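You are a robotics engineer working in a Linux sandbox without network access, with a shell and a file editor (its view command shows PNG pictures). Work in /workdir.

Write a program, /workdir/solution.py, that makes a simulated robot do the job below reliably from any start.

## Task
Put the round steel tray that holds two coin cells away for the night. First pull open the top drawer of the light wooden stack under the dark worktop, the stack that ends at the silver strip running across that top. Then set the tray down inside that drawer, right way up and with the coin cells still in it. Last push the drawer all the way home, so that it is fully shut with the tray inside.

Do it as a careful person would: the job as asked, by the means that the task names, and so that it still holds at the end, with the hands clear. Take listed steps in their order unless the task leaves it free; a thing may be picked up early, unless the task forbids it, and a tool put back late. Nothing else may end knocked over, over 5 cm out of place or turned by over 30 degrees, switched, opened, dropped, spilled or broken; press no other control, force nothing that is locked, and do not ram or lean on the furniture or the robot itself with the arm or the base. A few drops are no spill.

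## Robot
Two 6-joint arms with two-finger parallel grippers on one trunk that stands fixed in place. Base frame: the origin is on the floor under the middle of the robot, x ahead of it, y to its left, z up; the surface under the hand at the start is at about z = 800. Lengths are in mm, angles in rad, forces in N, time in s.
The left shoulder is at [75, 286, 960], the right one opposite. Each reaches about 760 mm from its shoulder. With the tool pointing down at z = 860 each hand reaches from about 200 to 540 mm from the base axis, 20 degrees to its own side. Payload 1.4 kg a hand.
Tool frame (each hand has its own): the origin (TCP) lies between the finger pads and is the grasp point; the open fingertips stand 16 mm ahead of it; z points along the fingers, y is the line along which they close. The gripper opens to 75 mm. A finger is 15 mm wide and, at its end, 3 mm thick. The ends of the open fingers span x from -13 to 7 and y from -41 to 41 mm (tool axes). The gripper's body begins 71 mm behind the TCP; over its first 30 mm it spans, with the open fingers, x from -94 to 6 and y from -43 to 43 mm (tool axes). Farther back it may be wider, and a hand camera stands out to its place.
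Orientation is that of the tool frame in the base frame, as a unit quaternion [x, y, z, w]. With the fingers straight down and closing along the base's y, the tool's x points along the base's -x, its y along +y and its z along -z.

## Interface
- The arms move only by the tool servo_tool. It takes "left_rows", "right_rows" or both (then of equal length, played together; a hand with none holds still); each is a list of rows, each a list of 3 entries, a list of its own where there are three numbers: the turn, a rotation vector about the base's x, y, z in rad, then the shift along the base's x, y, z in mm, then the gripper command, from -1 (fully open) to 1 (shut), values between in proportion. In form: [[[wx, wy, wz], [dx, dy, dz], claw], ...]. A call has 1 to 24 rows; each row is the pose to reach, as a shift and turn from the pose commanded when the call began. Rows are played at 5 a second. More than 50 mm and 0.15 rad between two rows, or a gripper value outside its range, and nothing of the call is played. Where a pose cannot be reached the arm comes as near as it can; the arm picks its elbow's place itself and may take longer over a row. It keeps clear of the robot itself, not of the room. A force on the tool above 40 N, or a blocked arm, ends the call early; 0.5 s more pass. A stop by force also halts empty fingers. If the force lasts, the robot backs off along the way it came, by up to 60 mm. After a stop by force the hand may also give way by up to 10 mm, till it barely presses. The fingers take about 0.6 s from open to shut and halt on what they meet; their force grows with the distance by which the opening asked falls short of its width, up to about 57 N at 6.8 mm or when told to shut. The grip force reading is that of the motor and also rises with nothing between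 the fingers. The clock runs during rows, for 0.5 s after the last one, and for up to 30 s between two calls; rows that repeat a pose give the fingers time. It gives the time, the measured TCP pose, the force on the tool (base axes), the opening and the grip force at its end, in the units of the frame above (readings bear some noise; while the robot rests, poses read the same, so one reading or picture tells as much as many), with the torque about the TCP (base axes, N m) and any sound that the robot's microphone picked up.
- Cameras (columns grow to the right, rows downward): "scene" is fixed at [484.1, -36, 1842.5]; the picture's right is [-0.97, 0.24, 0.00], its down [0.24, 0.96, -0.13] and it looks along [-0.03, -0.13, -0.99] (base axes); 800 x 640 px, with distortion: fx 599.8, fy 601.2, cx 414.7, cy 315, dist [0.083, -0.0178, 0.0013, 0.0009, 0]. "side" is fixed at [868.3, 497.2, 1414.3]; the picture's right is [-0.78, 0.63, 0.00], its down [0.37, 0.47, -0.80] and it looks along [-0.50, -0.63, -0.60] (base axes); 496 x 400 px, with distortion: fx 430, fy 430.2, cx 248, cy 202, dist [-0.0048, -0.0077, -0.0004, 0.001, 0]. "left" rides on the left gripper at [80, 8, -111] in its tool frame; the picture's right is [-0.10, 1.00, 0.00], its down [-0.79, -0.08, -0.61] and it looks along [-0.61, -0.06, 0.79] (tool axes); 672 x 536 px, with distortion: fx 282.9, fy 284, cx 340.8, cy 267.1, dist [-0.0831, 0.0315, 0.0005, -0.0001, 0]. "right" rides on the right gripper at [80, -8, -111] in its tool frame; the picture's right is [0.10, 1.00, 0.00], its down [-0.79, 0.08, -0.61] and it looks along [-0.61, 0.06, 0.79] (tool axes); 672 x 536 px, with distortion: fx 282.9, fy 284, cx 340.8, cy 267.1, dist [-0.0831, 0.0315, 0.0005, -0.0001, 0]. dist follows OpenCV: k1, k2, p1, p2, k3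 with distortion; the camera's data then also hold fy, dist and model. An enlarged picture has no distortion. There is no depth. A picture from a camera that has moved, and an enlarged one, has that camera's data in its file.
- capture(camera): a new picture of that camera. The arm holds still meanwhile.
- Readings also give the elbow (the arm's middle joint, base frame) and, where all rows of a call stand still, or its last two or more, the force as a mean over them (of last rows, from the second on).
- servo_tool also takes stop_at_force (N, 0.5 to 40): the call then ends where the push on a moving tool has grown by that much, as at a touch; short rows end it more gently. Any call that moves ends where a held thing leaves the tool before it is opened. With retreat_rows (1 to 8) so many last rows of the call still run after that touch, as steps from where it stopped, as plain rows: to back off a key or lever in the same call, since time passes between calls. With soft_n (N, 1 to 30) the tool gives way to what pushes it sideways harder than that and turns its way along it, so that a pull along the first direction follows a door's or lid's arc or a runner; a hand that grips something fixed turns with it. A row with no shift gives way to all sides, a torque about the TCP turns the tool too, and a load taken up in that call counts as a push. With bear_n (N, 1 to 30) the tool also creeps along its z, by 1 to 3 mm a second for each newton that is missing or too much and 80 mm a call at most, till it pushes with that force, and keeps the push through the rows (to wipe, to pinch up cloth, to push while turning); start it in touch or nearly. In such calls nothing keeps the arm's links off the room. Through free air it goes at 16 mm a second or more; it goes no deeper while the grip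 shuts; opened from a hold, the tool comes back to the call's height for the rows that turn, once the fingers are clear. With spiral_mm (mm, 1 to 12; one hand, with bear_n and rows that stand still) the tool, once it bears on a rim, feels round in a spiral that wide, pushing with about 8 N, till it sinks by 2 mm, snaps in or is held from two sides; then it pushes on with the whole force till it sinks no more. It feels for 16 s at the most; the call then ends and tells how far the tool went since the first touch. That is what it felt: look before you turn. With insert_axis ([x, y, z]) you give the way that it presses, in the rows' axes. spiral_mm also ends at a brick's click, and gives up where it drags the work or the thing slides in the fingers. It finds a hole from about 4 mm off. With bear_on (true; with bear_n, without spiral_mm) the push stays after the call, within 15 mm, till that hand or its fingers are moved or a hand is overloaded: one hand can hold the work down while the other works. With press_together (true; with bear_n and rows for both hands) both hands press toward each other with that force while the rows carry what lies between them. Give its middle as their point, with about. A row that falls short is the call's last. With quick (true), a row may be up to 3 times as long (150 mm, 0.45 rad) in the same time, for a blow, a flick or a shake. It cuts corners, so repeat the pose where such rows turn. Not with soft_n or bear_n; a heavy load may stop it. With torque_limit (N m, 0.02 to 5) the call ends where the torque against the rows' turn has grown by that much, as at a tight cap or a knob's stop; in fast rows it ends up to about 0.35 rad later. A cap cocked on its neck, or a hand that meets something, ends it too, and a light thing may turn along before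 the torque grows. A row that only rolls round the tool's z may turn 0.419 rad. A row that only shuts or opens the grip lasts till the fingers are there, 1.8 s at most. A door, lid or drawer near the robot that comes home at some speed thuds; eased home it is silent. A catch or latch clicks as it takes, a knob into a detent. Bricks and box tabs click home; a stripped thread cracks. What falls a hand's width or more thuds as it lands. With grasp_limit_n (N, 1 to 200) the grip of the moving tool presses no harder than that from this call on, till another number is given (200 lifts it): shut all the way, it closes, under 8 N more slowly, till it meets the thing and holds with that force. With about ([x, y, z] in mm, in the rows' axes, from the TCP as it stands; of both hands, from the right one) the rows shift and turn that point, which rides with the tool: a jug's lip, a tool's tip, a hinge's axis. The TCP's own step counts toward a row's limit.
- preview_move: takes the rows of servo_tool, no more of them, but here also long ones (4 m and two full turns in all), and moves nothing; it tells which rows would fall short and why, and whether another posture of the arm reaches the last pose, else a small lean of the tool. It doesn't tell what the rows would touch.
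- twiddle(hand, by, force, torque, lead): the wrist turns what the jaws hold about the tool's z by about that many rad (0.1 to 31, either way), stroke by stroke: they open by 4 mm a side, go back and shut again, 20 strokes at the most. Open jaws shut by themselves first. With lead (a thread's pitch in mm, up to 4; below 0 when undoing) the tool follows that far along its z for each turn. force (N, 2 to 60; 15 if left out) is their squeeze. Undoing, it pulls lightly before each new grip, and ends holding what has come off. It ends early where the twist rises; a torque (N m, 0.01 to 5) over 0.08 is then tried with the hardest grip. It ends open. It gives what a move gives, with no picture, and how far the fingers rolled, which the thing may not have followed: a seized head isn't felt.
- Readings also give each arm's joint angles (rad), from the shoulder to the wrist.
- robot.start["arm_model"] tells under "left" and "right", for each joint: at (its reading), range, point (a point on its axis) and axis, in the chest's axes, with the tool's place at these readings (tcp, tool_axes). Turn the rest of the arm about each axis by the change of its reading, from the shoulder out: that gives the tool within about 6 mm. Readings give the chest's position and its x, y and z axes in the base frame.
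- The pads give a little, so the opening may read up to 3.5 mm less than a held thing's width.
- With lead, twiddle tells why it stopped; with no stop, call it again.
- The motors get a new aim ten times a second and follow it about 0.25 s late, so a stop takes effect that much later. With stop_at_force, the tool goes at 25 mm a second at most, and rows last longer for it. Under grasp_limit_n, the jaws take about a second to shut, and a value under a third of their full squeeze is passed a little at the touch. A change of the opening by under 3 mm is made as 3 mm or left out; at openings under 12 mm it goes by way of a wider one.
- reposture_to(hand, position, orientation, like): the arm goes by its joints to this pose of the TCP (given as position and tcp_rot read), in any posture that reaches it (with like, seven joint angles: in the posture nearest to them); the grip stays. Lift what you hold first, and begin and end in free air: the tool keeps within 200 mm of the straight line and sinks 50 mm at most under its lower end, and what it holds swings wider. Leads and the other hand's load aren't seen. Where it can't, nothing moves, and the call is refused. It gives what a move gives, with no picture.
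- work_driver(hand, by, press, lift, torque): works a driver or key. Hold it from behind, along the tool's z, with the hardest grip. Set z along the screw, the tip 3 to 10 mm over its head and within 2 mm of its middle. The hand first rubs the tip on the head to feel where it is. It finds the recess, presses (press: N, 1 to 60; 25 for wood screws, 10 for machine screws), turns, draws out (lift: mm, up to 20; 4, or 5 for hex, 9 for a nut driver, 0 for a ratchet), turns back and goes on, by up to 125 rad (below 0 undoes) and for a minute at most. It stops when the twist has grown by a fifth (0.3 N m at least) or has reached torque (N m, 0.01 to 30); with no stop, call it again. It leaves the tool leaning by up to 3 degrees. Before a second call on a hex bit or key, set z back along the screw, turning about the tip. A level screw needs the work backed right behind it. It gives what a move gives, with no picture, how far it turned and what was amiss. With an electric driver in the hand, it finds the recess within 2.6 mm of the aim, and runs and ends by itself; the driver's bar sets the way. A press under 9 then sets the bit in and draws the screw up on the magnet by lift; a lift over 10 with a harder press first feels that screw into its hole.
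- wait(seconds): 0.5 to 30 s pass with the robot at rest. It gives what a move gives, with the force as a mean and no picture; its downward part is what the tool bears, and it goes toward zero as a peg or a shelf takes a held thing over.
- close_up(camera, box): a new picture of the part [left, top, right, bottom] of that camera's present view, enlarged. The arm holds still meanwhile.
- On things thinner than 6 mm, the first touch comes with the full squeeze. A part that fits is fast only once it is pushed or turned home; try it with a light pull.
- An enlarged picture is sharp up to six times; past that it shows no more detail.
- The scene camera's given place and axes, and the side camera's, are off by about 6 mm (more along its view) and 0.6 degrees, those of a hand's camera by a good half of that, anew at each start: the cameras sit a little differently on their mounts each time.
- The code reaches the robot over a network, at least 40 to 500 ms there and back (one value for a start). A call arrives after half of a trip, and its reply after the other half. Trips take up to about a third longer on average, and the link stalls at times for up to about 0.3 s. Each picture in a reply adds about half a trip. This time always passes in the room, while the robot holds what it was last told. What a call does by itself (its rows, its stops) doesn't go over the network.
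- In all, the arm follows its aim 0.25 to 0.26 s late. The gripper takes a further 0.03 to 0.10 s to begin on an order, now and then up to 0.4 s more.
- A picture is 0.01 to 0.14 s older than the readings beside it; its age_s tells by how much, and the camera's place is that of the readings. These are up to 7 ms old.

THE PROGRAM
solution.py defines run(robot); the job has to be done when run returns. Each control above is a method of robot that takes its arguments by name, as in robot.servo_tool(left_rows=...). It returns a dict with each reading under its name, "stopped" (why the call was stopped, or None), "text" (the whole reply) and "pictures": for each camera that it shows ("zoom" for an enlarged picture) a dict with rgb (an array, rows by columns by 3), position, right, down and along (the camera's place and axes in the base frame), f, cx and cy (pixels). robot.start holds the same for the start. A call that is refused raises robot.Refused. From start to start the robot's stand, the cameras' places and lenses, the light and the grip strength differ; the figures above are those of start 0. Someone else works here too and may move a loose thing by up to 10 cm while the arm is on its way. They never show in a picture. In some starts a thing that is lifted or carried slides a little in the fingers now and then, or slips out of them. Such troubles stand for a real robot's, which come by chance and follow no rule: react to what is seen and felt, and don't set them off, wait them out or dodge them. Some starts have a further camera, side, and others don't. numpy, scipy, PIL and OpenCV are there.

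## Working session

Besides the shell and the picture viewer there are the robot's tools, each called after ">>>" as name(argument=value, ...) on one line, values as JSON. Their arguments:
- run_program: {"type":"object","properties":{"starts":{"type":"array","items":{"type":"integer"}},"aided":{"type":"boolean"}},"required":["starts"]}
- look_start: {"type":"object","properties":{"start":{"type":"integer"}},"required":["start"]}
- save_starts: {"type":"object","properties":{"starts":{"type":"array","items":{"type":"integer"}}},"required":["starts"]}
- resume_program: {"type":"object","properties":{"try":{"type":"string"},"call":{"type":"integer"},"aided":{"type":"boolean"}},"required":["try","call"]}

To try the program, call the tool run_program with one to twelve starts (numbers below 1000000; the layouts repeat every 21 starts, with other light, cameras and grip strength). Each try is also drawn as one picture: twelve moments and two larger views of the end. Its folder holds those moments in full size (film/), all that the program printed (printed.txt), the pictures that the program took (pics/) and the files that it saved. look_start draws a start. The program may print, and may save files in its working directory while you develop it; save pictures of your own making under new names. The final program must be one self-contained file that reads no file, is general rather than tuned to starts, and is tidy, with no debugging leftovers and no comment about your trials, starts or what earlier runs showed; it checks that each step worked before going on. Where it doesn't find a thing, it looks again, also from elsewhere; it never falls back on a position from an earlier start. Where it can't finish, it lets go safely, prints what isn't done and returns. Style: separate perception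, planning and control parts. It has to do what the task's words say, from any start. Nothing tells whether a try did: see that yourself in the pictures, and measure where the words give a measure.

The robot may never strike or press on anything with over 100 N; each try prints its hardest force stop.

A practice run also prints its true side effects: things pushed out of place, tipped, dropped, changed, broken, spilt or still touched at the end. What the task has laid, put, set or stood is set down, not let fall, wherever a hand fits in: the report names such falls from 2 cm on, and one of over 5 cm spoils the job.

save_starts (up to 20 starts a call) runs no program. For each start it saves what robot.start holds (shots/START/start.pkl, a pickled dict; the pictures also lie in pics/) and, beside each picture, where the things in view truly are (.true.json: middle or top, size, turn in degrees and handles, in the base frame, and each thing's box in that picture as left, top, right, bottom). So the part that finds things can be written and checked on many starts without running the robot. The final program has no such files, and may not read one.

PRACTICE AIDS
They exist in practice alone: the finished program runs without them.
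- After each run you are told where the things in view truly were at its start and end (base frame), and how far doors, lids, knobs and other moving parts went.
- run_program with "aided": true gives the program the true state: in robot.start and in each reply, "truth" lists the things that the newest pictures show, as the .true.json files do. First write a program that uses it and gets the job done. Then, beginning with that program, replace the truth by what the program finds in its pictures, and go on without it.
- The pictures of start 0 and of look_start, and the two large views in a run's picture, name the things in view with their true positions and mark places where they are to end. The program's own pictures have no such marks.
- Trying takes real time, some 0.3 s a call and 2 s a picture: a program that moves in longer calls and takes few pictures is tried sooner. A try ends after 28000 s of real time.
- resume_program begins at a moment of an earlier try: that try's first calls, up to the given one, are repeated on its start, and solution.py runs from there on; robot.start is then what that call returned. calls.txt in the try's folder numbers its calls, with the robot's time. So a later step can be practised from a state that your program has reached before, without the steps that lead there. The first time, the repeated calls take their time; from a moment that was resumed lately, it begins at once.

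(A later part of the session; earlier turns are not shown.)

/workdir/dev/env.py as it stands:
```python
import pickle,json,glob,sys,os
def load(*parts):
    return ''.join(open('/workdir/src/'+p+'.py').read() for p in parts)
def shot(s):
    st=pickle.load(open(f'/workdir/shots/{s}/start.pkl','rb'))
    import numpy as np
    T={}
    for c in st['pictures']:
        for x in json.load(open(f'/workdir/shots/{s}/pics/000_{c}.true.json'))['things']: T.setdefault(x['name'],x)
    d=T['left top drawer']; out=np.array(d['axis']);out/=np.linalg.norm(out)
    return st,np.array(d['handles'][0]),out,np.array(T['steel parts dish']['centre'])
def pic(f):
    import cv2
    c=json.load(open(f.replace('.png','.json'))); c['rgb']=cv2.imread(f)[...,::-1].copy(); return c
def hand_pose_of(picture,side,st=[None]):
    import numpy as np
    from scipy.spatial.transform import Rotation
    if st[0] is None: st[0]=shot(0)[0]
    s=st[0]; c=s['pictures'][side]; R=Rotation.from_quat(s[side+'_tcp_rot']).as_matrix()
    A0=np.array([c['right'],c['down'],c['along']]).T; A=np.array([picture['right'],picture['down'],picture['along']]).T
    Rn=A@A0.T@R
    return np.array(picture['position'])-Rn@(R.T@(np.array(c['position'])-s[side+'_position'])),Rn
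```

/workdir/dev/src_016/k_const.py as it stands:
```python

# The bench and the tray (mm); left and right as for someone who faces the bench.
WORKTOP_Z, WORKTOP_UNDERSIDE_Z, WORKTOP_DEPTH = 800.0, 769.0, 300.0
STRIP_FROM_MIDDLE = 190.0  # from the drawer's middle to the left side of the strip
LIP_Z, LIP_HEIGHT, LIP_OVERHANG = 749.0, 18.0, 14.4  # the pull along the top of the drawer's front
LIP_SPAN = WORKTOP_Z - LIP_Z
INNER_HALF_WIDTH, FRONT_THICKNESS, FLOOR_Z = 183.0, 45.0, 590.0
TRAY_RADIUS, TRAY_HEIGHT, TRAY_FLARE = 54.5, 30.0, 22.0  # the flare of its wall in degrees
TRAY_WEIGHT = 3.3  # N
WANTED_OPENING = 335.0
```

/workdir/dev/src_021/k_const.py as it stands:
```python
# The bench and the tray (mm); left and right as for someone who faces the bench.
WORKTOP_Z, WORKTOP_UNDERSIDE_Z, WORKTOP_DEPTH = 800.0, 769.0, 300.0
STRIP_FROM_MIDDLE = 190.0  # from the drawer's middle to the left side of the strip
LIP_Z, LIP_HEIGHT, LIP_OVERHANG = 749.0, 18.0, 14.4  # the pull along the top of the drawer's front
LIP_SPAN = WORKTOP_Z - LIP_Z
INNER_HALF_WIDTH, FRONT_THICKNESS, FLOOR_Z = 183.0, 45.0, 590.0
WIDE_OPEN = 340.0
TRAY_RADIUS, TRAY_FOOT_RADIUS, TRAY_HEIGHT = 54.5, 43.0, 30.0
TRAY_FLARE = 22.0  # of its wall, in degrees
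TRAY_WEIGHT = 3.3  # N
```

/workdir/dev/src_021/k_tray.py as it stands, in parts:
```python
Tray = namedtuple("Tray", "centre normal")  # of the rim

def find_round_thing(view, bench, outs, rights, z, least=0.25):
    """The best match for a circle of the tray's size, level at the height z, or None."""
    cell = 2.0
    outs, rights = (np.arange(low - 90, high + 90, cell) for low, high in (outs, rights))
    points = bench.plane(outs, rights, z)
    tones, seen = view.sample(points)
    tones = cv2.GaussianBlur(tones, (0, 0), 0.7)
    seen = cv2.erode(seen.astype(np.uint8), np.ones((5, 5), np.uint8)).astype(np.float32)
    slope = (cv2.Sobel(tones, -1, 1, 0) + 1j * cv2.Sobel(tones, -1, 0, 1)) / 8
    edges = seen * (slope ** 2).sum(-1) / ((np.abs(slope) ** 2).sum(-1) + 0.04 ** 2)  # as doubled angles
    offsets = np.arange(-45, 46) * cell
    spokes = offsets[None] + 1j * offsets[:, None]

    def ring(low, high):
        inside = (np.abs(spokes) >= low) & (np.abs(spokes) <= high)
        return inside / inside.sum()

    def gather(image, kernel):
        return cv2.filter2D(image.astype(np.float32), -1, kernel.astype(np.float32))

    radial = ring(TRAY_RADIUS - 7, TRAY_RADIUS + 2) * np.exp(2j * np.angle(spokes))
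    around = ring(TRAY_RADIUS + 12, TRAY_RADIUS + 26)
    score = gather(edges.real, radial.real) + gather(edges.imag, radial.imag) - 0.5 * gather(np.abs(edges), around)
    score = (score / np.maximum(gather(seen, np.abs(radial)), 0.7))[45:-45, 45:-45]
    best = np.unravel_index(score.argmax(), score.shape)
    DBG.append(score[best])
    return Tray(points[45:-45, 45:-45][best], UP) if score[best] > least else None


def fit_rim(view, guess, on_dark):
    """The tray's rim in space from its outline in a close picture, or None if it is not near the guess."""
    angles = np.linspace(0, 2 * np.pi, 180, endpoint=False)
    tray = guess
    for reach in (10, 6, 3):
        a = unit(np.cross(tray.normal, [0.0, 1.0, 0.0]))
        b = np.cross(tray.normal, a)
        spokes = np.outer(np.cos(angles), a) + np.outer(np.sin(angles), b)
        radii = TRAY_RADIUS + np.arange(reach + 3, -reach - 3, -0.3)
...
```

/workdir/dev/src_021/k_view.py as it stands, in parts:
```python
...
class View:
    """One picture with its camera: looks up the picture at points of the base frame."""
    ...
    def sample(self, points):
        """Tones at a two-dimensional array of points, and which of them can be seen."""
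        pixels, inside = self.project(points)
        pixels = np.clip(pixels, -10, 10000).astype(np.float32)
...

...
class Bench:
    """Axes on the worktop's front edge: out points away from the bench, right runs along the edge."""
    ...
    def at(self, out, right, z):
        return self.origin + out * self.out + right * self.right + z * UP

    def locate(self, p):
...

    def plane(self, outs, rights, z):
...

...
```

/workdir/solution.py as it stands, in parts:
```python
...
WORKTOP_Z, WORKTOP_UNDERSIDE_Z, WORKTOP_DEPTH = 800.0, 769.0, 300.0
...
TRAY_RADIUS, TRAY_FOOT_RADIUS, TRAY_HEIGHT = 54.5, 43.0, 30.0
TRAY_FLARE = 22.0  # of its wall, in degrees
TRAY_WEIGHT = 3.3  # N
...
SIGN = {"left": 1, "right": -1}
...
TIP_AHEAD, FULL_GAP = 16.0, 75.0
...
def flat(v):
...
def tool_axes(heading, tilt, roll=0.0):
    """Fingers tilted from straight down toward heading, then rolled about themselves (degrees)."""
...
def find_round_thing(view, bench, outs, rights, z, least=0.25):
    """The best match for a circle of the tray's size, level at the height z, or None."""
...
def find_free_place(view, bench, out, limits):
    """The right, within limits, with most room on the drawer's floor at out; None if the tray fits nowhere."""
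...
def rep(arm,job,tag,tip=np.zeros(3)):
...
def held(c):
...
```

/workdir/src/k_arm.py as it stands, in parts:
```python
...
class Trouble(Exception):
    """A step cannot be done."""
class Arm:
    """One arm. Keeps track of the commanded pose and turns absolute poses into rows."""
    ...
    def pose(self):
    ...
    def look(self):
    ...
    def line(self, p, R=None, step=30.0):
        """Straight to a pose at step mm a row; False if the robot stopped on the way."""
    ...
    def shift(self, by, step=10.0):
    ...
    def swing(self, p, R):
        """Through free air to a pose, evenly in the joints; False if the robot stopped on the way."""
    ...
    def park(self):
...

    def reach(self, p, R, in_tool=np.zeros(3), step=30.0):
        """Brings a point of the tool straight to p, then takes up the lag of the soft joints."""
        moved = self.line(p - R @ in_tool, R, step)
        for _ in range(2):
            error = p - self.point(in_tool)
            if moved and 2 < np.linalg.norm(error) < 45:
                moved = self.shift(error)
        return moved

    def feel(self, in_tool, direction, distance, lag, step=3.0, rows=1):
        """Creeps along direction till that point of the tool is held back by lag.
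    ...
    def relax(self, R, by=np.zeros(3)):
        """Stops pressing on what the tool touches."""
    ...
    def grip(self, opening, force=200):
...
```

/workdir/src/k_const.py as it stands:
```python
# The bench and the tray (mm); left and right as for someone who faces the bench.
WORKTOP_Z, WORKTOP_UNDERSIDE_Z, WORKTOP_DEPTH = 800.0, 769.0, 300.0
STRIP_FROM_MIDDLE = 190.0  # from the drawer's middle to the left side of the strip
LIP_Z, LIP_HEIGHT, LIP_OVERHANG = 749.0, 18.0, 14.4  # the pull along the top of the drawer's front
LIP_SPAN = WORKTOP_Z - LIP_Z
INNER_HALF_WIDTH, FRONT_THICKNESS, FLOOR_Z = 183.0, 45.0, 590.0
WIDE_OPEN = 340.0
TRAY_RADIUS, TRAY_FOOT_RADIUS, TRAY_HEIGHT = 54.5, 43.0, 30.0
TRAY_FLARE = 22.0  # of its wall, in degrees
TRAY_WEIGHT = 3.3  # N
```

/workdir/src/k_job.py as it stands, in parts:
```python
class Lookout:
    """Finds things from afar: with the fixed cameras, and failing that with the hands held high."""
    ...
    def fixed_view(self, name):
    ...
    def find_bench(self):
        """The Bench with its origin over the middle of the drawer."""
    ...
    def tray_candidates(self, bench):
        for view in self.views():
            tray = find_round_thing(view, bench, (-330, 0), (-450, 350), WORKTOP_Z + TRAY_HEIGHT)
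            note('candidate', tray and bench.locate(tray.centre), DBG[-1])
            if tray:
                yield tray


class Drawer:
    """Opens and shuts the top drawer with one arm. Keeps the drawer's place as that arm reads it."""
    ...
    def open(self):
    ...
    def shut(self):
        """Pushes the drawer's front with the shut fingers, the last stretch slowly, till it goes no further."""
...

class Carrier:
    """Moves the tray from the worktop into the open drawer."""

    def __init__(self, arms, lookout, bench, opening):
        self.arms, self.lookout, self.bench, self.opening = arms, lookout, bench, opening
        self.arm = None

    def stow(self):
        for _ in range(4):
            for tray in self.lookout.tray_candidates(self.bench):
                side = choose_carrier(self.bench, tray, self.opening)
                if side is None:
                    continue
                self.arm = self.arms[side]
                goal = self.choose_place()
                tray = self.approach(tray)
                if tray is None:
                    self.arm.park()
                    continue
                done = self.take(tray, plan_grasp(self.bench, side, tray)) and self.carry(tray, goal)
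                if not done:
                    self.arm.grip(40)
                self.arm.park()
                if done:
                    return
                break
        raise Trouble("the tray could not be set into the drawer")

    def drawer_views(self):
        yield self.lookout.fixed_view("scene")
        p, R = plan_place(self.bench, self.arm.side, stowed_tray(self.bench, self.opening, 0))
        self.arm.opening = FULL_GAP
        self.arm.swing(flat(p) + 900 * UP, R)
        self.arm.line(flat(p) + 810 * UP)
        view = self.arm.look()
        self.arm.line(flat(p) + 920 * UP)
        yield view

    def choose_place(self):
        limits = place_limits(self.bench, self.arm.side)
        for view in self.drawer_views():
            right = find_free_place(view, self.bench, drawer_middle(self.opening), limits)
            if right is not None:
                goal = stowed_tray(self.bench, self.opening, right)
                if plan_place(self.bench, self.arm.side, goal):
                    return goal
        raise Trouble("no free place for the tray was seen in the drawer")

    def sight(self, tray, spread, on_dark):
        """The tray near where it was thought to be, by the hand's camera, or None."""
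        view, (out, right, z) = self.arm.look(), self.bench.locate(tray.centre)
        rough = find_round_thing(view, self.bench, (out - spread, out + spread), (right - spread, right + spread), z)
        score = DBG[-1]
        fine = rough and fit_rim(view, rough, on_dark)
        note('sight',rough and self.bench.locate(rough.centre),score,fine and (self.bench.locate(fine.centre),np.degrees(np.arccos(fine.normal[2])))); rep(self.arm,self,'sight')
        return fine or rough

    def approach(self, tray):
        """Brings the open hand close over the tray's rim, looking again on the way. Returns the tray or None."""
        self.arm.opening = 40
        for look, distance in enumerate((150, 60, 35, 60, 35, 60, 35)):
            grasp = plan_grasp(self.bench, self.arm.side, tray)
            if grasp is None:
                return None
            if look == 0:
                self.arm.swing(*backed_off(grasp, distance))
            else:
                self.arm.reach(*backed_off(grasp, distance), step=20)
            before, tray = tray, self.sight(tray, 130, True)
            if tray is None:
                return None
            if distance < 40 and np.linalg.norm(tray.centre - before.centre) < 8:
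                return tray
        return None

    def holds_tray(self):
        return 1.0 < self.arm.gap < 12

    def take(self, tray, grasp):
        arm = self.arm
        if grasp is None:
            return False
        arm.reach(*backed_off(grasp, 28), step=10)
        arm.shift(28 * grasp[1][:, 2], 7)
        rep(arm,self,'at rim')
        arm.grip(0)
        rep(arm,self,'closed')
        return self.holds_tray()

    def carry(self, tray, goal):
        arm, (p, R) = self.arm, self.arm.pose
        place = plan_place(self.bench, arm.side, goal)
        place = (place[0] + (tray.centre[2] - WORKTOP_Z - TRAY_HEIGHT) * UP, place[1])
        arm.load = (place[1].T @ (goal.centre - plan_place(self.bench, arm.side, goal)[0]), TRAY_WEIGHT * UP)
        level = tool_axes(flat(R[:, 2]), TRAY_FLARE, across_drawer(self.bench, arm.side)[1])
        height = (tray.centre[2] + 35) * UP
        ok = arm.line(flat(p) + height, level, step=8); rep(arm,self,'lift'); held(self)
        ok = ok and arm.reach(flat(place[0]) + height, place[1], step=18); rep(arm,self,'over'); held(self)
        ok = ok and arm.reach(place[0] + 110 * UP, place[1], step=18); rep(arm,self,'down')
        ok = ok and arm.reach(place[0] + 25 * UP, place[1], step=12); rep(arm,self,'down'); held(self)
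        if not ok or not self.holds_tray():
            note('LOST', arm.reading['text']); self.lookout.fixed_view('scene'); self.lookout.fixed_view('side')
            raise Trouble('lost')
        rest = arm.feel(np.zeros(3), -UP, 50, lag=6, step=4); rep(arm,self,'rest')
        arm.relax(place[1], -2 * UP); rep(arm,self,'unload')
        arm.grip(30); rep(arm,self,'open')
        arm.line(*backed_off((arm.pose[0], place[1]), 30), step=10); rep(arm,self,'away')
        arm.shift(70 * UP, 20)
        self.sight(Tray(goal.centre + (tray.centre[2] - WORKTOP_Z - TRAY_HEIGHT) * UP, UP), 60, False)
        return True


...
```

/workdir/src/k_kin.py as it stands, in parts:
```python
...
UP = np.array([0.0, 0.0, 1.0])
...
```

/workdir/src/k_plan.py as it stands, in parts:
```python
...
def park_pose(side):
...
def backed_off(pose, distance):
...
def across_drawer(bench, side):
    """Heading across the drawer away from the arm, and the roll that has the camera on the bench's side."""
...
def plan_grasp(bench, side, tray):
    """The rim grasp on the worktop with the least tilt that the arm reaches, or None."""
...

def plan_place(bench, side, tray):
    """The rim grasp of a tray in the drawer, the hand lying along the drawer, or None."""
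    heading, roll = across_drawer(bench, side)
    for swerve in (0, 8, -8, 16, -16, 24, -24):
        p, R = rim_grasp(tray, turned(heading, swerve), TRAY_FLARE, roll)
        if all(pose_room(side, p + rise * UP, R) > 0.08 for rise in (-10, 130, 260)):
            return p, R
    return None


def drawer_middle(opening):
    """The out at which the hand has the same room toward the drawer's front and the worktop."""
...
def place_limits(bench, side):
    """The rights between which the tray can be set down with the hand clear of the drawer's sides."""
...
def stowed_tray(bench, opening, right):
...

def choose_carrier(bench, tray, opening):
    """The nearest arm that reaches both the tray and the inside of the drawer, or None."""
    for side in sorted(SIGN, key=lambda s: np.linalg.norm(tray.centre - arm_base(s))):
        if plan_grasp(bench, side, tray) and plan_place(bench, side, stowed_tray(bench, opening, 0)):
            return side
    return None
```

View /workdir/pics/m.png

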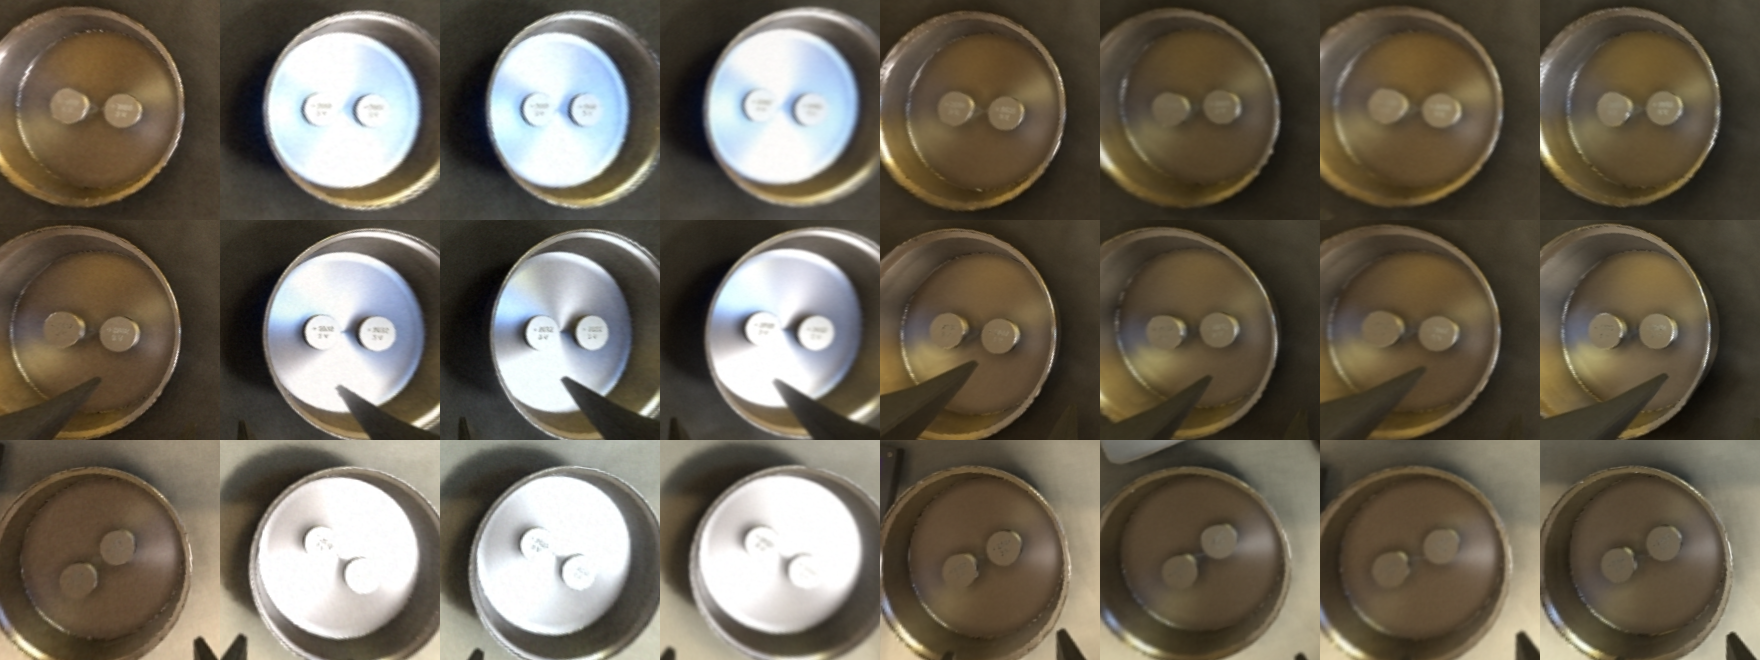

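```bash
cd /workdir; python3 - <<'EOF'
s=open('src/k_tray.py').read()
a=s.index("def find_round_thing"); b=s.index("def fit_rim")
s=s[:a]+'''def match_circles(view, bench, outs, rights, z, radii, cell, faint):
    """Points of a level plane, and for each how well the edges between these radii run round it."""
    reach = int(1.5 * radii[1] / cell) + 2
    points = bench.plane(*(np.arange(low - reach * cell, high + reach * cell, cell) for low, high in (outs, rights)), z)
    tones, seen = view.sample(points)
    tones = cv2.GaussianBlur(tones, (0, 0), 0.7)
    seen = cv2.erode(seen.astype(np.uint8), np.ones((5, 5), np.uint8))
    slope = (cv2.Sobel(tones, -1, 1, 0) + 1j * cv2.Sobel(tones, -1, 0, 1)) / 8
    edges = seen * (slope ** 2).sum(-1) / ((np.abs(slope) ** 2).sum(-1) + faint ** 2)  # as doubled angles
    offsets = np.arange(-reach, reach + 1) * cell
    spokes = offsets[None] + 1j * offsets[:, None]

    def ring(low, high):
        inside = (np.abs(spokes) >= low) & (np.abs(spokes) <= high)
        return inside / inside.sum()

    def gather(image, kernel):
        return cv2.filter2D(image.astype(np.float32), -1, kernel.astype(np.float32))

    radial, around = ring(*radii) * np.exp(2j * np.angle(spokes)), ring(1.18 * radii[1], 1.43 * radii[1])
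    score = gather(edges.real, radial.real) + gather(edges.imag, radial.imag) - 0.5 * gather(np.abs(edges), around)
    score /= np.maximum(gather(seen, np.abs(radial)), 0.7)
    return points[reach:-reach, reach:-reach], score[reach:-reach, reach:-reach]


def find_tray(view, bench, outs, rights, z):
    """How well the best circle of the tray's size matches at the height z, and the Tray that it would be."""
    points, score = match_circles(view, bench, outs, rights, z, (TRAY_RADIUS - 7, TRAY_RADIUS + 2), 2.0, 0.04)
    best = np.unravel_index(score.argmax(), score.shape)
    return score[best], Tray(points[best], UP)


def count_cells(view, bench, tray):
    """How many coin cells show in the tray, up to two."""
    out, right, z = bench.locate(tray.centre - CELL_DEPTH * tray.normal)
    spread = TRAY_FOOT_RADIUS - CELL_RADIUS + 2
    points, score = match_circles(view, bench, (out - spread, out + spread), (right - spread, right + spread), z,
                                  (CELL_RADIUS - 1.2, CELL_RADIUS + 1.2), 1.0, FAINT)
    score[np.linalg.norm(points - bench.at(out, right, z), axis=-1) > spread] = 0
    S=[]
    for count in range(3):
        best = np.unravel_index(score.argmax(), score.shape)
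        S.append(score[best])
        score[np.linalg.norm(points - points[best], axis=-1) < 1.6 * CELL_RADIUS] = 0
    return S


'''+s[b:]
open('src/k_tray.py','w').write(s)
s=open('src/k_const.py').read()
s=s.replace("TRAY_WEIGHT = 3.3  # N\n","TRAY_WEIGHT = 3.3  # N\nCELL_RADIUS, CELL_DEPTH = 10.0, 13.0  # the cells lie this far under the rim\n")
open('src/k_const.py','w').write(s)
EOF
cat > dev/t_cells.py <<'EOF'
import sys; sys.path.insert(0,'/workdir/dev')
from env import *
DBG=[]
def note(*a): pass
exec(load('head','k_const','k_kin','k_view','k_lip','k_tray'))
np.set_printoptions(precision=2,suppress=True,linewidth=200)
for run in sorted(glob.glob('runs/02[1-9]_start*')):
    s=int(run.split('start')[1])
    if s>=40 or not os.path.exists(run+'/log.txt') or 'away' not in open(run+'/log.txt').read(): continue
    st,H,out,dish=shot(s); b=Bench(H+2*out,out); side='left' if out[1]<0 else 'right'
    fs=sorted(glob.glob(f'{run}/pics/*_{side}.png'))[1:]
    P=pic(fs[-1]); v=View(P,hand_pose_of(P,side),30)
    sc,t=find_tray(v,b,(60,240),(-100,100),620); t2=fit_rim(v,t,False)
    L=[]
    for FAINT in (0.04,0.02,0.01,0.005): L.append(np.array(count_cells(v,b,t2 or t)))
    print(run[5:].ljust(12),'%.2f'%sc,t2 is not None,*L)
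EOF
python3 dev/t_cells.py
```

```text
021_start0   0.55 True [0.41 0.29 0.18] [0.4  0.29 0.24] [0.37 0.26 0.26] [0.35 0.26 0.23]
021_start2   0.42 True [0.37 0.37 0.24] [0.36 0.34 0.32] [0.32 0.32 0.3 ] [0.32 0.3  0.28]
021_start3   0.48 True [0.45 0.35 0.15] [0.41 0.32 0.24] [0.37 0.28 0.28] [0.35 0.28 0.26]
021_start4   0.56 True [0.32 0.26 0.08] [0.32 0.27 0.05] [0.26 0.2  0.04] [0.2  0.13 0.03]
021_start5   0.52 True [0.44 0.29 0.25] [0.43 0.32 0.28] [0.39 0.32 0.26] [0.36 0.31 0.25]
023_start0   0.57 True [0.41 0.38 0.23] [0.37 0.37 0.31] [0.33 0.33 0.32] [0.33 0.31 0.29]
023_start13  0.61 True [0.43 0.34 0.23] [0.39 0.34 0.29] [0.35 0.3  0.3 ] [0.33 0.3  0.29]
023_start2   0.45 True [0.4  0.28 0.23] [0.37 0.3  0.29] [0.34 0.31 0.27] [0.32 0.3  0.25]
023_start21  0.49 True [0.4  0.38 0.22] [0.4  0.37 0.3 ] [0.36 0.32 0.31] [0.33 0.31 0.29]
025_start0   0.54 True [0.41 0.32 0.2 ] [0.37 0.3  0.28] [0.33 0.3  0.27] [0.31 0.3  0.25]
025_start1   0.64 True [0.29 0.25 0.12] [0.32 0.29 0.06] [0.29 0.26 0.07] [0.25 0.19 0.07]
025_start12  0.51 True [0.29 0.27 0.1 ] [0.33 0.31 0.06] [0.28 0.28 0.04] [0.24 0.19 0.04]
025_start15  0.33 True [0.43 0.33 0.2 ] [0.41 0.31 0.29] [0.39 0.31 0.27] [0.37 0.31 0.26]
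025_start17  0.56 True [0.45 0.33 0.2 ] [0.43 0.33 0.27] [0.4  0.32 0.29] [0.38 0.31 0.29]
025_start21  0.51 True [0.41 0.37 0.21] [0.39 0.39 0.29] [0.35 0.34 0.32] [0.32 0.32 0.31]
025_start7   0.56 True [0.33 0.28 0.09] [0.36 0.29 0.07] [0.33 0.23 0.04] [0.28 0.16 0.04]
```

```bash
cd /workdir; python3 - <<'EOF'
s=open('src/k_tray.py').read()
s=s.replace('''    score = gather(edges.real, radial.real) + gather(edges.imag, radial.imag) - 0.5 * gather(np.abs(edges), around)
    score /= np.maximum(gather(seen, np.abs(radial)), 0.7)
''','''    sectors = [8 * radial * (np.round(np.angle(spokes) * 4 / np.pi) % 8 == k) for k in range(8)]
    arcs = np.sort([gather(edges.real, part.real) + gather(edges.imag, part.imag) for part in sectors], axis=0)
    score = arcs[LO:HI].mean(0) - AR * gather(np.abs(edges), around)
''')
open('/tmp/k_tray2.py','w').write(s)
EOF
cat > dev/t_cells.py <<'EOF'
import sys; sys.path.insert(0,'/workdir/dev')
from env import *
DBG=[]
def note(*a): pass
exec(load('head','k_const','k_kin','k_view','k_lip')+open('/tmp/k_tray2.py').read())
np.set_printoptions(precision=2,suppress=True,linewidth=200)
V=[]
LO,HI,AR=0,8,0.5
for run in sorted(glob.glob('runs/02[1-9]_start*')):
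    s=int(run.split('start')[1])
    if s>=40 or not os.path.exists(run+'/log.txt') or 'away' not in open(run+'/log.txt').read(): continue
    st,H,out,dish=shot(s); b=Bench(H+2*out,out); side='left' if out[1]<0 else 'right'
    fs=sorted(glob.glob(f'{run}/pics/*_{side}.png'))[1:]
    for f,z,box in ((fs[0],830,((-300,0),(-200,200))),(fs[-1],620,((60,240),(-100,100)))):
        P=pic(f); v=View(P,hand_pose_of(P,side),30)
        sc,t=find_tray(v,b,*box,z); V.append((v,b,fit_rim(v,t,z>700)))
for LO,HI,AR,FAINT in product((0,1,2),(4,5,6),(0,0.25,0.5),(0.04,0.02)):
    S=np.array([count_cells(*x) for x in V])
    print(LO,HI,AR,FAINT,'true',np.sort(S[:,1])[:3],'false',np.sort(S[:,2])[-3:],'margin %.2f'%(S[:,1].min()-S[:,2].max()))
EOF
python3 dev/t_cells.py | sort -k 15 | awk '{print $NF, $0}' | sort -rn | head -8
```

```text
-0.09 0 6 0.5 0.04 true [0.06 0.07 0.07] false [0.15 0.15 0.15] margin -0.09
-0.10 1 6 0.5 0.04 true [0.09 0.09 0.1 ] false [0.18 0.19 0.19] margin -0.10
-0.10 0 5 0.5 0.04 true [0.01 0.01 0.02] false [0.11 0.11 0.11] margin -0.10
-0.10 0 4 0.5 0.04 true [0. 0. 0.] false [0.08 0.08 0.1 ] margin -0.10
-0.11 2 6 0.5 0.04 true [0.12 0.13 0.14] false [0.21 0.23 0.24] margin -0.11
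-0.11 1 5 0.5 0.04 true [0.03 0.03 0.04] false [0.14 0.14 0.14] margin -0.11
-0.13 2 5 0.5 0.04 true [0.06 0.07 0.07] false [0.16 0.19 0.19] margin -0.13
-0.13 1 4 0.5 0.04 true [0.   0.   0.01] false [0.12 0.12 0.13] margin -0.13
```

```bash
cd /workdir; cat >> dev/t_cells.py <<'EOF'
LO,HI,AR,FAINT=0,8,0.5,0.04
ims=[]
for v,b,t in [V[i] for i in (1,3,6,7,9,20,21,25)]:
    out,right,z=b.locate(t.centre-13*t.normal)
    pts,score=match_circles(v,b,(out-45,out+45),(right-45,right+45),z,(8.8,11.2),1.0,0.04)
    tones,_=v.sample(pts); g=tones[...,0]; g=(g-np.percentile(g,3))/(np.percentile(g,99)-np.percentile(g,3))
    ims.append(np.vstack([np.clip(g,0,1),np.clip(score*2.5,0,1)]))
cv2.imwrite('pics/m.png',cv2.resize(255*np.hstack(ims),None,fx=2.2,fy=2.2))
EOF
python3 dev/t_cells.py >/dev/null
```

```text
[ WARN:0@27.965] global loadsave.cpp:1063 imwrite_ Unsupported depth image for selected encoder is fallbacked to CV_8U.
```

View /workdir/pics/m.png

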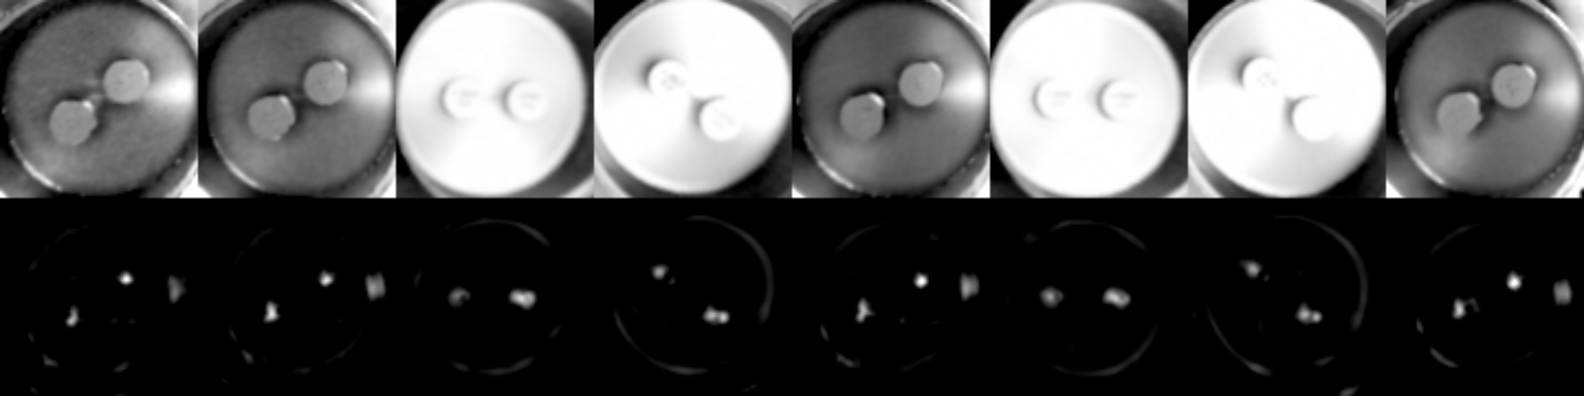

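```bash
cd /workdir; python3 - <<'EOF'
s=open('src/k_tray.py').read()
s=s.replace("(CELL_RADIUS - 1.2, CELL_RADIUS + 1.2), 1.0, FAINT)","(CELL_RADIUS - 1.2, CELL_RADIUS + 1.2), 1.0)")
s=s.replace("radii, cell, faint):","radii, cell):").replace("faint ** 2","0.04 ** 2").replace("2.0, 0.04)","2.0)")
s=s.replace('''    S=[]
    for count in range(3):
        best = np.unravel_index(score.argmax(), score.shape)
        S.append(score[best])
        score[np.linalg.norm(points - points[best], axis=-1) < 1.6 * CELL_RADIUS] = 0
    return S
''','''    for count in range(2):
        best = np.unravel_index(score.argmax(), score.shape)
        DBG.append(score[best])
        if score[best] < 0.17:
            return count
        score[np.linalg.norm(points - points[best], axis=-1) < 1.6 * CELL_RADIUS] = 0
    return 2
''')
open('src/k_tray.py','w').write(s)
EOF
cat > dev/t_find.py <<'EOF'
import sys; sys.path.insert(0,'/workdir/dev')
from env import *
DBG=[]
def note(*a): pass
exec(load('head','k_const','k_kin','k_view','k_lip','k_tray'))
np.set_printoptions(precision=0,suppress=True,linewidth=200)
for run in sorted(glob.glob('runs/025_start*')):
    s=int(run.split('start')[1])
    st,H,out,dish=shot(s); b=Bench(H+2*out,out)
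    for f in sorted(glob.glob(f'{run}/pics/*_scene.png'))[2:]+sorted(glob.glob(f'{run}/pics/*_side.png'))[1:]:
        v=View(pic(f)); a=find_tray(v,b,(-330,0),(-450,350),830); c=find_tray(v,b,(-30,260),(-140,140),620)
        print(run[5:],f[-13:],'top %.2f'%a[0],b.locate(a[1].centre),'drawer %.2f'%c[0],b.locate(c[1].centre))
EOF
python3 dev/t_find.py
```

```text
025_start0 093_scene.png top 0.64 [-156.  -56.  830.] drawer 0.33 [ 198. -126.  620.]
025_start0 094_scene.png top 0.64 [-156.  -56.  830.] drawer 0.33 [ 198. -126.  620.]
025_start1 097_scene.png top 0.65 [-160.  -64.  830.] drawer 0.35 [ 138. -138.  620.]
025_start1 098_scene.png top 0.65 [-160.  -64.  830.] drawer 0.35 [ 138. -138.  620.]
025_start10 087_scene.png top 0.67 [-156.  -36.  830.] drawer 0.25 [ 138. -104.  620.]
025_start10 088_scene.png top 0.66 [-156.  -36.  830.] drawer 0.24 [ 138. -104.  620.]
025_start10 115_scene.png top 0.21 [-318. -242.  830.] drawer 0.35 [148.  14. 620.]
025_start10 /116_side.png top 0.15 [-304. -224.  830.] drawer 0.45 [150.  26. 620.]
025_start12 091_scene.png top 0.67 [-150.  -44.  830.] drawer 0.34 [ 148. -126.  620.]
025_start12 092_scene.png top 0.67 [-150.  -44.  830.] drawer 0.34 [ 148. -126.  620.]
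025_start15 092_scene.png top 0.55 [-174.  -64.  830.] drawer 0.32 [ 126. -128.  620.]
025_start15 093_scene.png top 0.54 [-174.  -64.  830.] drawer 0.32 [ 126. -126.  620.]
025_start17 094_scene.png top 0.50 [-166.  -56.  830.] drawer 0.35 [ 204. -122.  620.]
025_start17 095_scene.png top 0.51 [-166.  -56.  830.] drawer 0.35 [ 202. -122.  620.]
025_start21 086_scene.png top 0.60 [-172.  -58.  830.] drawer 0.33 [ 124. -122.  620.]
025_start21 087_scene.png top 0.60 [-172.  -58.  830.] drawer 0.33 [ 124. -122.  620.]
025_start7 094_scene.png top 0.65 [-166.  -68.  830.] drawer 0.33 [ 120. -138.  620.]
025_start7 095_scene.png top 0.65 [-164.  -68.  830.] drawer 0.33 [ 120. -138.  620.]
```

```bash
cd /workdir; python3 - <<'EOF'
s=open('src/k_job.py').read()
s=s.replace('''            tray = find_round_thing(view, bench, (-330, 0), (-450, 350), WORKTOP_Z + TRAY_HEIGHT)
            note('candidate', tray and bench.locate(tray.centre), DBG[-1])
            if tray:
                yield tray
''','''            match, tray = find_tray(view, bench, (-330, 0), (-450, 350), WORKTOP_Z + TRAY_HEIGHT)
            note('candidate', bench.locate(tray.centre), match)
            if match > 0.28:
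                yield tray
''')
a=s.index("class Carrier")
s=s[:a]+'''class Carrier:
    """Moves the tray from the worktop into the open drawer."""

    def __init__(self, arms, lookout, bench, opening):
        self.arms, self.lookout, self.bench, self.opening = arms, lookout, bench, opening
        self.arm = self.goal = None
        self.reads_high = 0.0  # by how much the arm's readings put the tray too high

    def stow(self):
        """Returns the number of coin cells seen in the tray once it stands in the drawer."""
        for _ in range(4):
            tray = self.search_worktop()
            if tray is not None:
                self.reads_high = tray.centre[2] - WORKTOP_Z - TRAY_HEIGHT
                self.move(tray, plan_grasp)
            if self.arm is None:
                break
            tray, cells = self.search_drawer()
            if tray is not None and not is_level(tray) and within_hand_room(self.bench, self.arm.side, tray, self.opening):
                self.move(self.close_in(tray, plan_place), plan_place)
                tray, cells = self.search_drawer()
            self.arm.park()
            if tray is not None:
                return cells
        raise Trouble("the tray could not be set into the drawer")

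    def search_worktop(self):
        """Brings the open hand close over the tray's rim on the worktop; returns the tray or None."""
        for tray in self.lookout.tray_candidates(self.bench):
            side = choose_carrier(self.bench, tray, self.opening)
            if side is None:
                continue
            if self.arm is not self.arms[side]:
                self.arm = self.arms[side]
                self.choose_goal()
            self.arm.opening = 40
            self.arm.swing(*backed_off(plan_grasp(self.bench, side, tray), 150))
            tray = self.close_in(self.sight(self.arm.look(), tray), plan_grasp)
            if tray is not None:
                return tray
            self.arm.park()
        return None

    def search_drawer(self):
        """The tray in the drawer as the hand sees it from above, or None, and the coin cells that show in it."""
        (p, R), found, cells = self.place_pose(), None, 0
        for rise in (100, 150, 210):
            self.travel(p + rise * UP, R)
            view = self.arm.look()
            tray = self.sight(view, Tray(self.goal.centre + self.reads_high * UP, UP))
            if tray is not None:
                found, cells = tray, max(cells, count_cells(view, self.bench, tray)); note('cells',cells,DBG[-2:])
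            if cells == 2:
                break
        return found, cells

    def choose_goal(self):
        """Picks the tray's place on the drawer's floor, by the scene camera or else by the hand's."""
        bench, side, out = self.bench, self.arm.side, drawer_middle(self.opening)
        limits = place_limits(bench, side)
        right = find_free_place(self.lookout.fixed_view("scene"), bench, out, limits)
        if right is None:
            p, R = plan_place(bench, side, stowed_tray(bench, self.opening, 0))
            self.arm.opening = FULL_GAP
            self.arm.swing(flat(p) + 900 * UP, R)
            self.arm.line(flat(p) + 810 * UP)
            right = find_free_place(self.arm.look(), bench, out, limits)
            self.arm.line(flat(p) + 920 * UP)
        self.goal = None if right is None else stowed_tray(bench, self.opening, right)
        if self.goal is None or plan_place(bench, side, self.goal) is None:
            raise Trouble("no free place for the tray was seen in the drawer")

    def place_pose(self):
        p, R = plan_place(self.bench, self.arm.side, self.goal)
        return p + self.reads_high * UP, R

    def sight(self, view, tray):
        """The tray near where it was thought to be, in a picture of the hand's camera, or None."""
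        out, right, z = self.bench.locate(tray.centre)
        match, rough = find_tray(view, self.bench, (out - 130, out + 130), (right - 130, right + 130), z)
        fine = fit_rim(view, rough, on_dark=z > WORKTOP_Z - 50) if match > 0.2 else None
        note('sight',self.bench.locate(rough.centre),match,fine and (self.bench.locate(fine.centre),np.degrees(np.arccos(fine.normal[2])))); rep(self.arm,self,'sight')
        return fine or (rough if match > 0.42 else None)

    def close_in(self, tray, plan):
        """Nears the rim in steps, looking again after each, till the tray is where it was last seen."""
        for distance in (60, 35, 60, 35, 60, 35):
            grasp = tray and plan(self.bench, self.arm.side, tray)
            if grasp is None:
                return None
            self.arm.reach(*backed_off(grasp, distance), step=20)
            before, tray = tray, self.sight(self.arm.look(), tray)
            if tray and distance < 40 and np.linalg.norm(tray.centre - before.centre) < 8:
                return tray
        return None

    def holds_tray(self):
        return 0.6 < self.arm.gap < 12

    def move(self, tray, plan):
        """Takes the tray by its wall and sets it down at the goal or, if the way is barred, where it stood."""
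        arm = self.arm
        grasp = tray and plan(self.bench, arm.side, tray)
        if grasp is None:
            return
        arm.reach(*backed_off(grasp, 28), step=10)
        arm.shift(28 * grasp[1][:, 2], 7)
        rep(arm,self,'at rim')
        arm.grip(0)
        rep(arm,self,'closed')
        if self.holds_tray():
            start = arm.pose[0], levelled(self.bench, arm.side, grasp[1])
            place = self.place_pose()
            arm.load = (place[1].T @ (self.goal.centre + self.reads_high * UP - place[0]), TRAY_WEIGHT * UP)
            arm.line(start[0] + 35 * UP, start[1], step=8); rep(arm,self,'lift'); held(self)
            for p, R in (place, start):
                if not self.holds_tray() or self.travel(p + 25 * UP, R):
                    break
            rep(arm,self,'down'); held(self)
            if self.holds_tray():
                arm.feel(np.zeros(3), -UP, 280, lag=6, step=4); rep(arm,self,'rest')
            arm.relax(arm.aim[1], -2 * UP); rep(arm,self,'unload')
        arm.grip(32); rep(arm,self,'open')
        arm.line(*backed_off((arm.pose[0], arm.aim[1]), 30), step=10); rep(arm,self,'away')
        arm.shift(45 * UP, 15)

    def travel(self, p, R):
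        """To a pose over the worktop or in the drawer, clear of the worktop's edge; False if stopped on the way."""
        arm = self.arm
        here = arm.pose[0]
        if np.linalg.norm(flat(p - here)) > 50:
            height = max(here[2], WORKTOP_Z + TRAY_HEIGHT + self.reads_high + 32) * UP
            if not (arm.line(flat(here) + height, step=18) and arm.reach(flat(p) + height, R, step=18)):
                return False
            rep(arm,self,'over')
        if arm.pose[0][2] > p[2] + 100 and not arm.reach(p + 85 * UP, R, step=18):
            return False
        return arm.reach(p, R, step=12)


def run(robot):
    arms = {side: Arm(robot, side) for side in SIGN}
    lookout = Lookout(robot, arms)
    undone = ["the drawer is not opened", "the tray is not in the drawer", "the drawer is not shut on the tray"]
    try:
        for arm in arms.values():
            arm.park()
        bench = lookout.find_bench()
        drawer = Drawer(arms, bench)
        drawer.open()
        undone.pop(0)
        if Carrier(arms, lookout, bench, drawer.opening).stow() < 2:
            print("Not sure: both coin cells could not be made out in the tray")
        undone.pop(0)
        drawer.shut()
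    except (Trouble, robot.Refused) as trouble:
        print(f"Gave up, as {trouble}. Not done: {'; '.join(undone)}.")
        for arm in arms.values():
            arm.withdraw()
'''
open('src/k_job.py','w').write(s)

s=open('src/k_plan.py').read()
s=s.replace('''def choose_carrier(''','''def is_level(tray):
    return tray.normal[2] > np.cos(np.radians(11))


def within_hand_room(bench, side, tray, opening):
    """Whether the hand fits into the drawer where this tray lies."""
    (out, right, _), (low, high) = bench.locate(tray.centre), place_limits(bench, side)
    return abs(out - drawer_middle(opening)) < 30 and low - 20 < right < high + 20


def choose_carrier(''')
s=s.replace('''def plan_place(''','''def levelled(bench, side, R):
    """The orientation, heading as R does, in which the held tray is level."""
    return tool_axes(flat(R[:, 2]), TRAY_FLARE, across_drawer(bench, side)[1])


def plan_place(''')
open('src/k_plan.py','w').write(s)

s=open('src/k_arm.py').read()
s=s.replace('''    def reach(''','''    def withdraw(self):
        """Out of whatever the fingers are at, and away."""
        if np.linalg.norm(self.pose[0] - park_pose(self.side)[0]) > 50:
            self.relax(self.pose[1])
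            self.grip(min(self.gap + 25, FULL_GAP))
            self.line(*backed_off(self.pose, 50), step=10)
            self.park()

    def reach(''')
open('src/k_arm.py','w').write(s)
EOF
sh dev/build.sh; python3 -m pyflakes solution.py 2>/dev/null | head; grep -B8 -A10 "! left 161" runs/025_start21/log.txt | cut -c1-130
```

```text
       feel 12 behind 0.0 res 15.8 drift 0.3
       feel 15 behind 0.4 res 10.7 drift 0.5
       feel 18 behind -0.1 res 10.7 drift 0.2
       feel 20 behind 0.5 res 10.0 drift 0.5
       feel 22 behind -0.4 res 11.6 drift 0.3
       feel 25 behind -0.1 res 12.3 drift 0.1
       feel 28 behind 0.5 res 18.5 drift 0.4
       feel 30 behind 2.1 res 20.5 drift 0.4
    ! left 161.9 stopped in row 2 (left hand): the force on the tool passed its limit at 40 N (the readings | []
       feel 32 behind 5.9 res 9.2 drift 0.4
home    161.9 aim [ -12.9 -159.8  703.6] at [ -12.9 -159.8  703.6] F [9.2 3.6 4.7] gap 0.0 q3 0.85 op 341 [-0.0] [] stopped in row
push    163.2 aim [ -10.8 -159.9  703.6] at [ -12.  -160.8  703.2] F [-8.2 -4.8 -5.7] gap 0.0 q3 0.86 op 341 [-0.0] []  
       feel 2 behind 0.9 res 13.9 drift 0.0
       feel 5 behind 2.5 res 22.5 drift 1.0
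       feel 8 behind 4.4 res 33.6 drift 1.1
home    166.1 aim [ -18.3 -160.3  704.2] at [ -15.1 -160.8  701.5] F [33.6  9.6 13.8] gap 0.0 q3 0.80 op 341 [-0.0] []  
push    167.1 aim [ -13.  -160.9  701.3] at [ -12.7 -161.6  702.3] F [ 2.9 -0.2  0.7] gap 0.0 q3 0.83 op 341 [-0.0] []  
       feel 2 behind 0.8 res 26.8 drift 0.0
home    168.0 aim [ -15.5 -160.9  701.3] at [ -14.3 -161.6  701.2] F [26.8  6.9 11.2] gap 0.0 q3 0.81 op 341 [-0.0] []  
```

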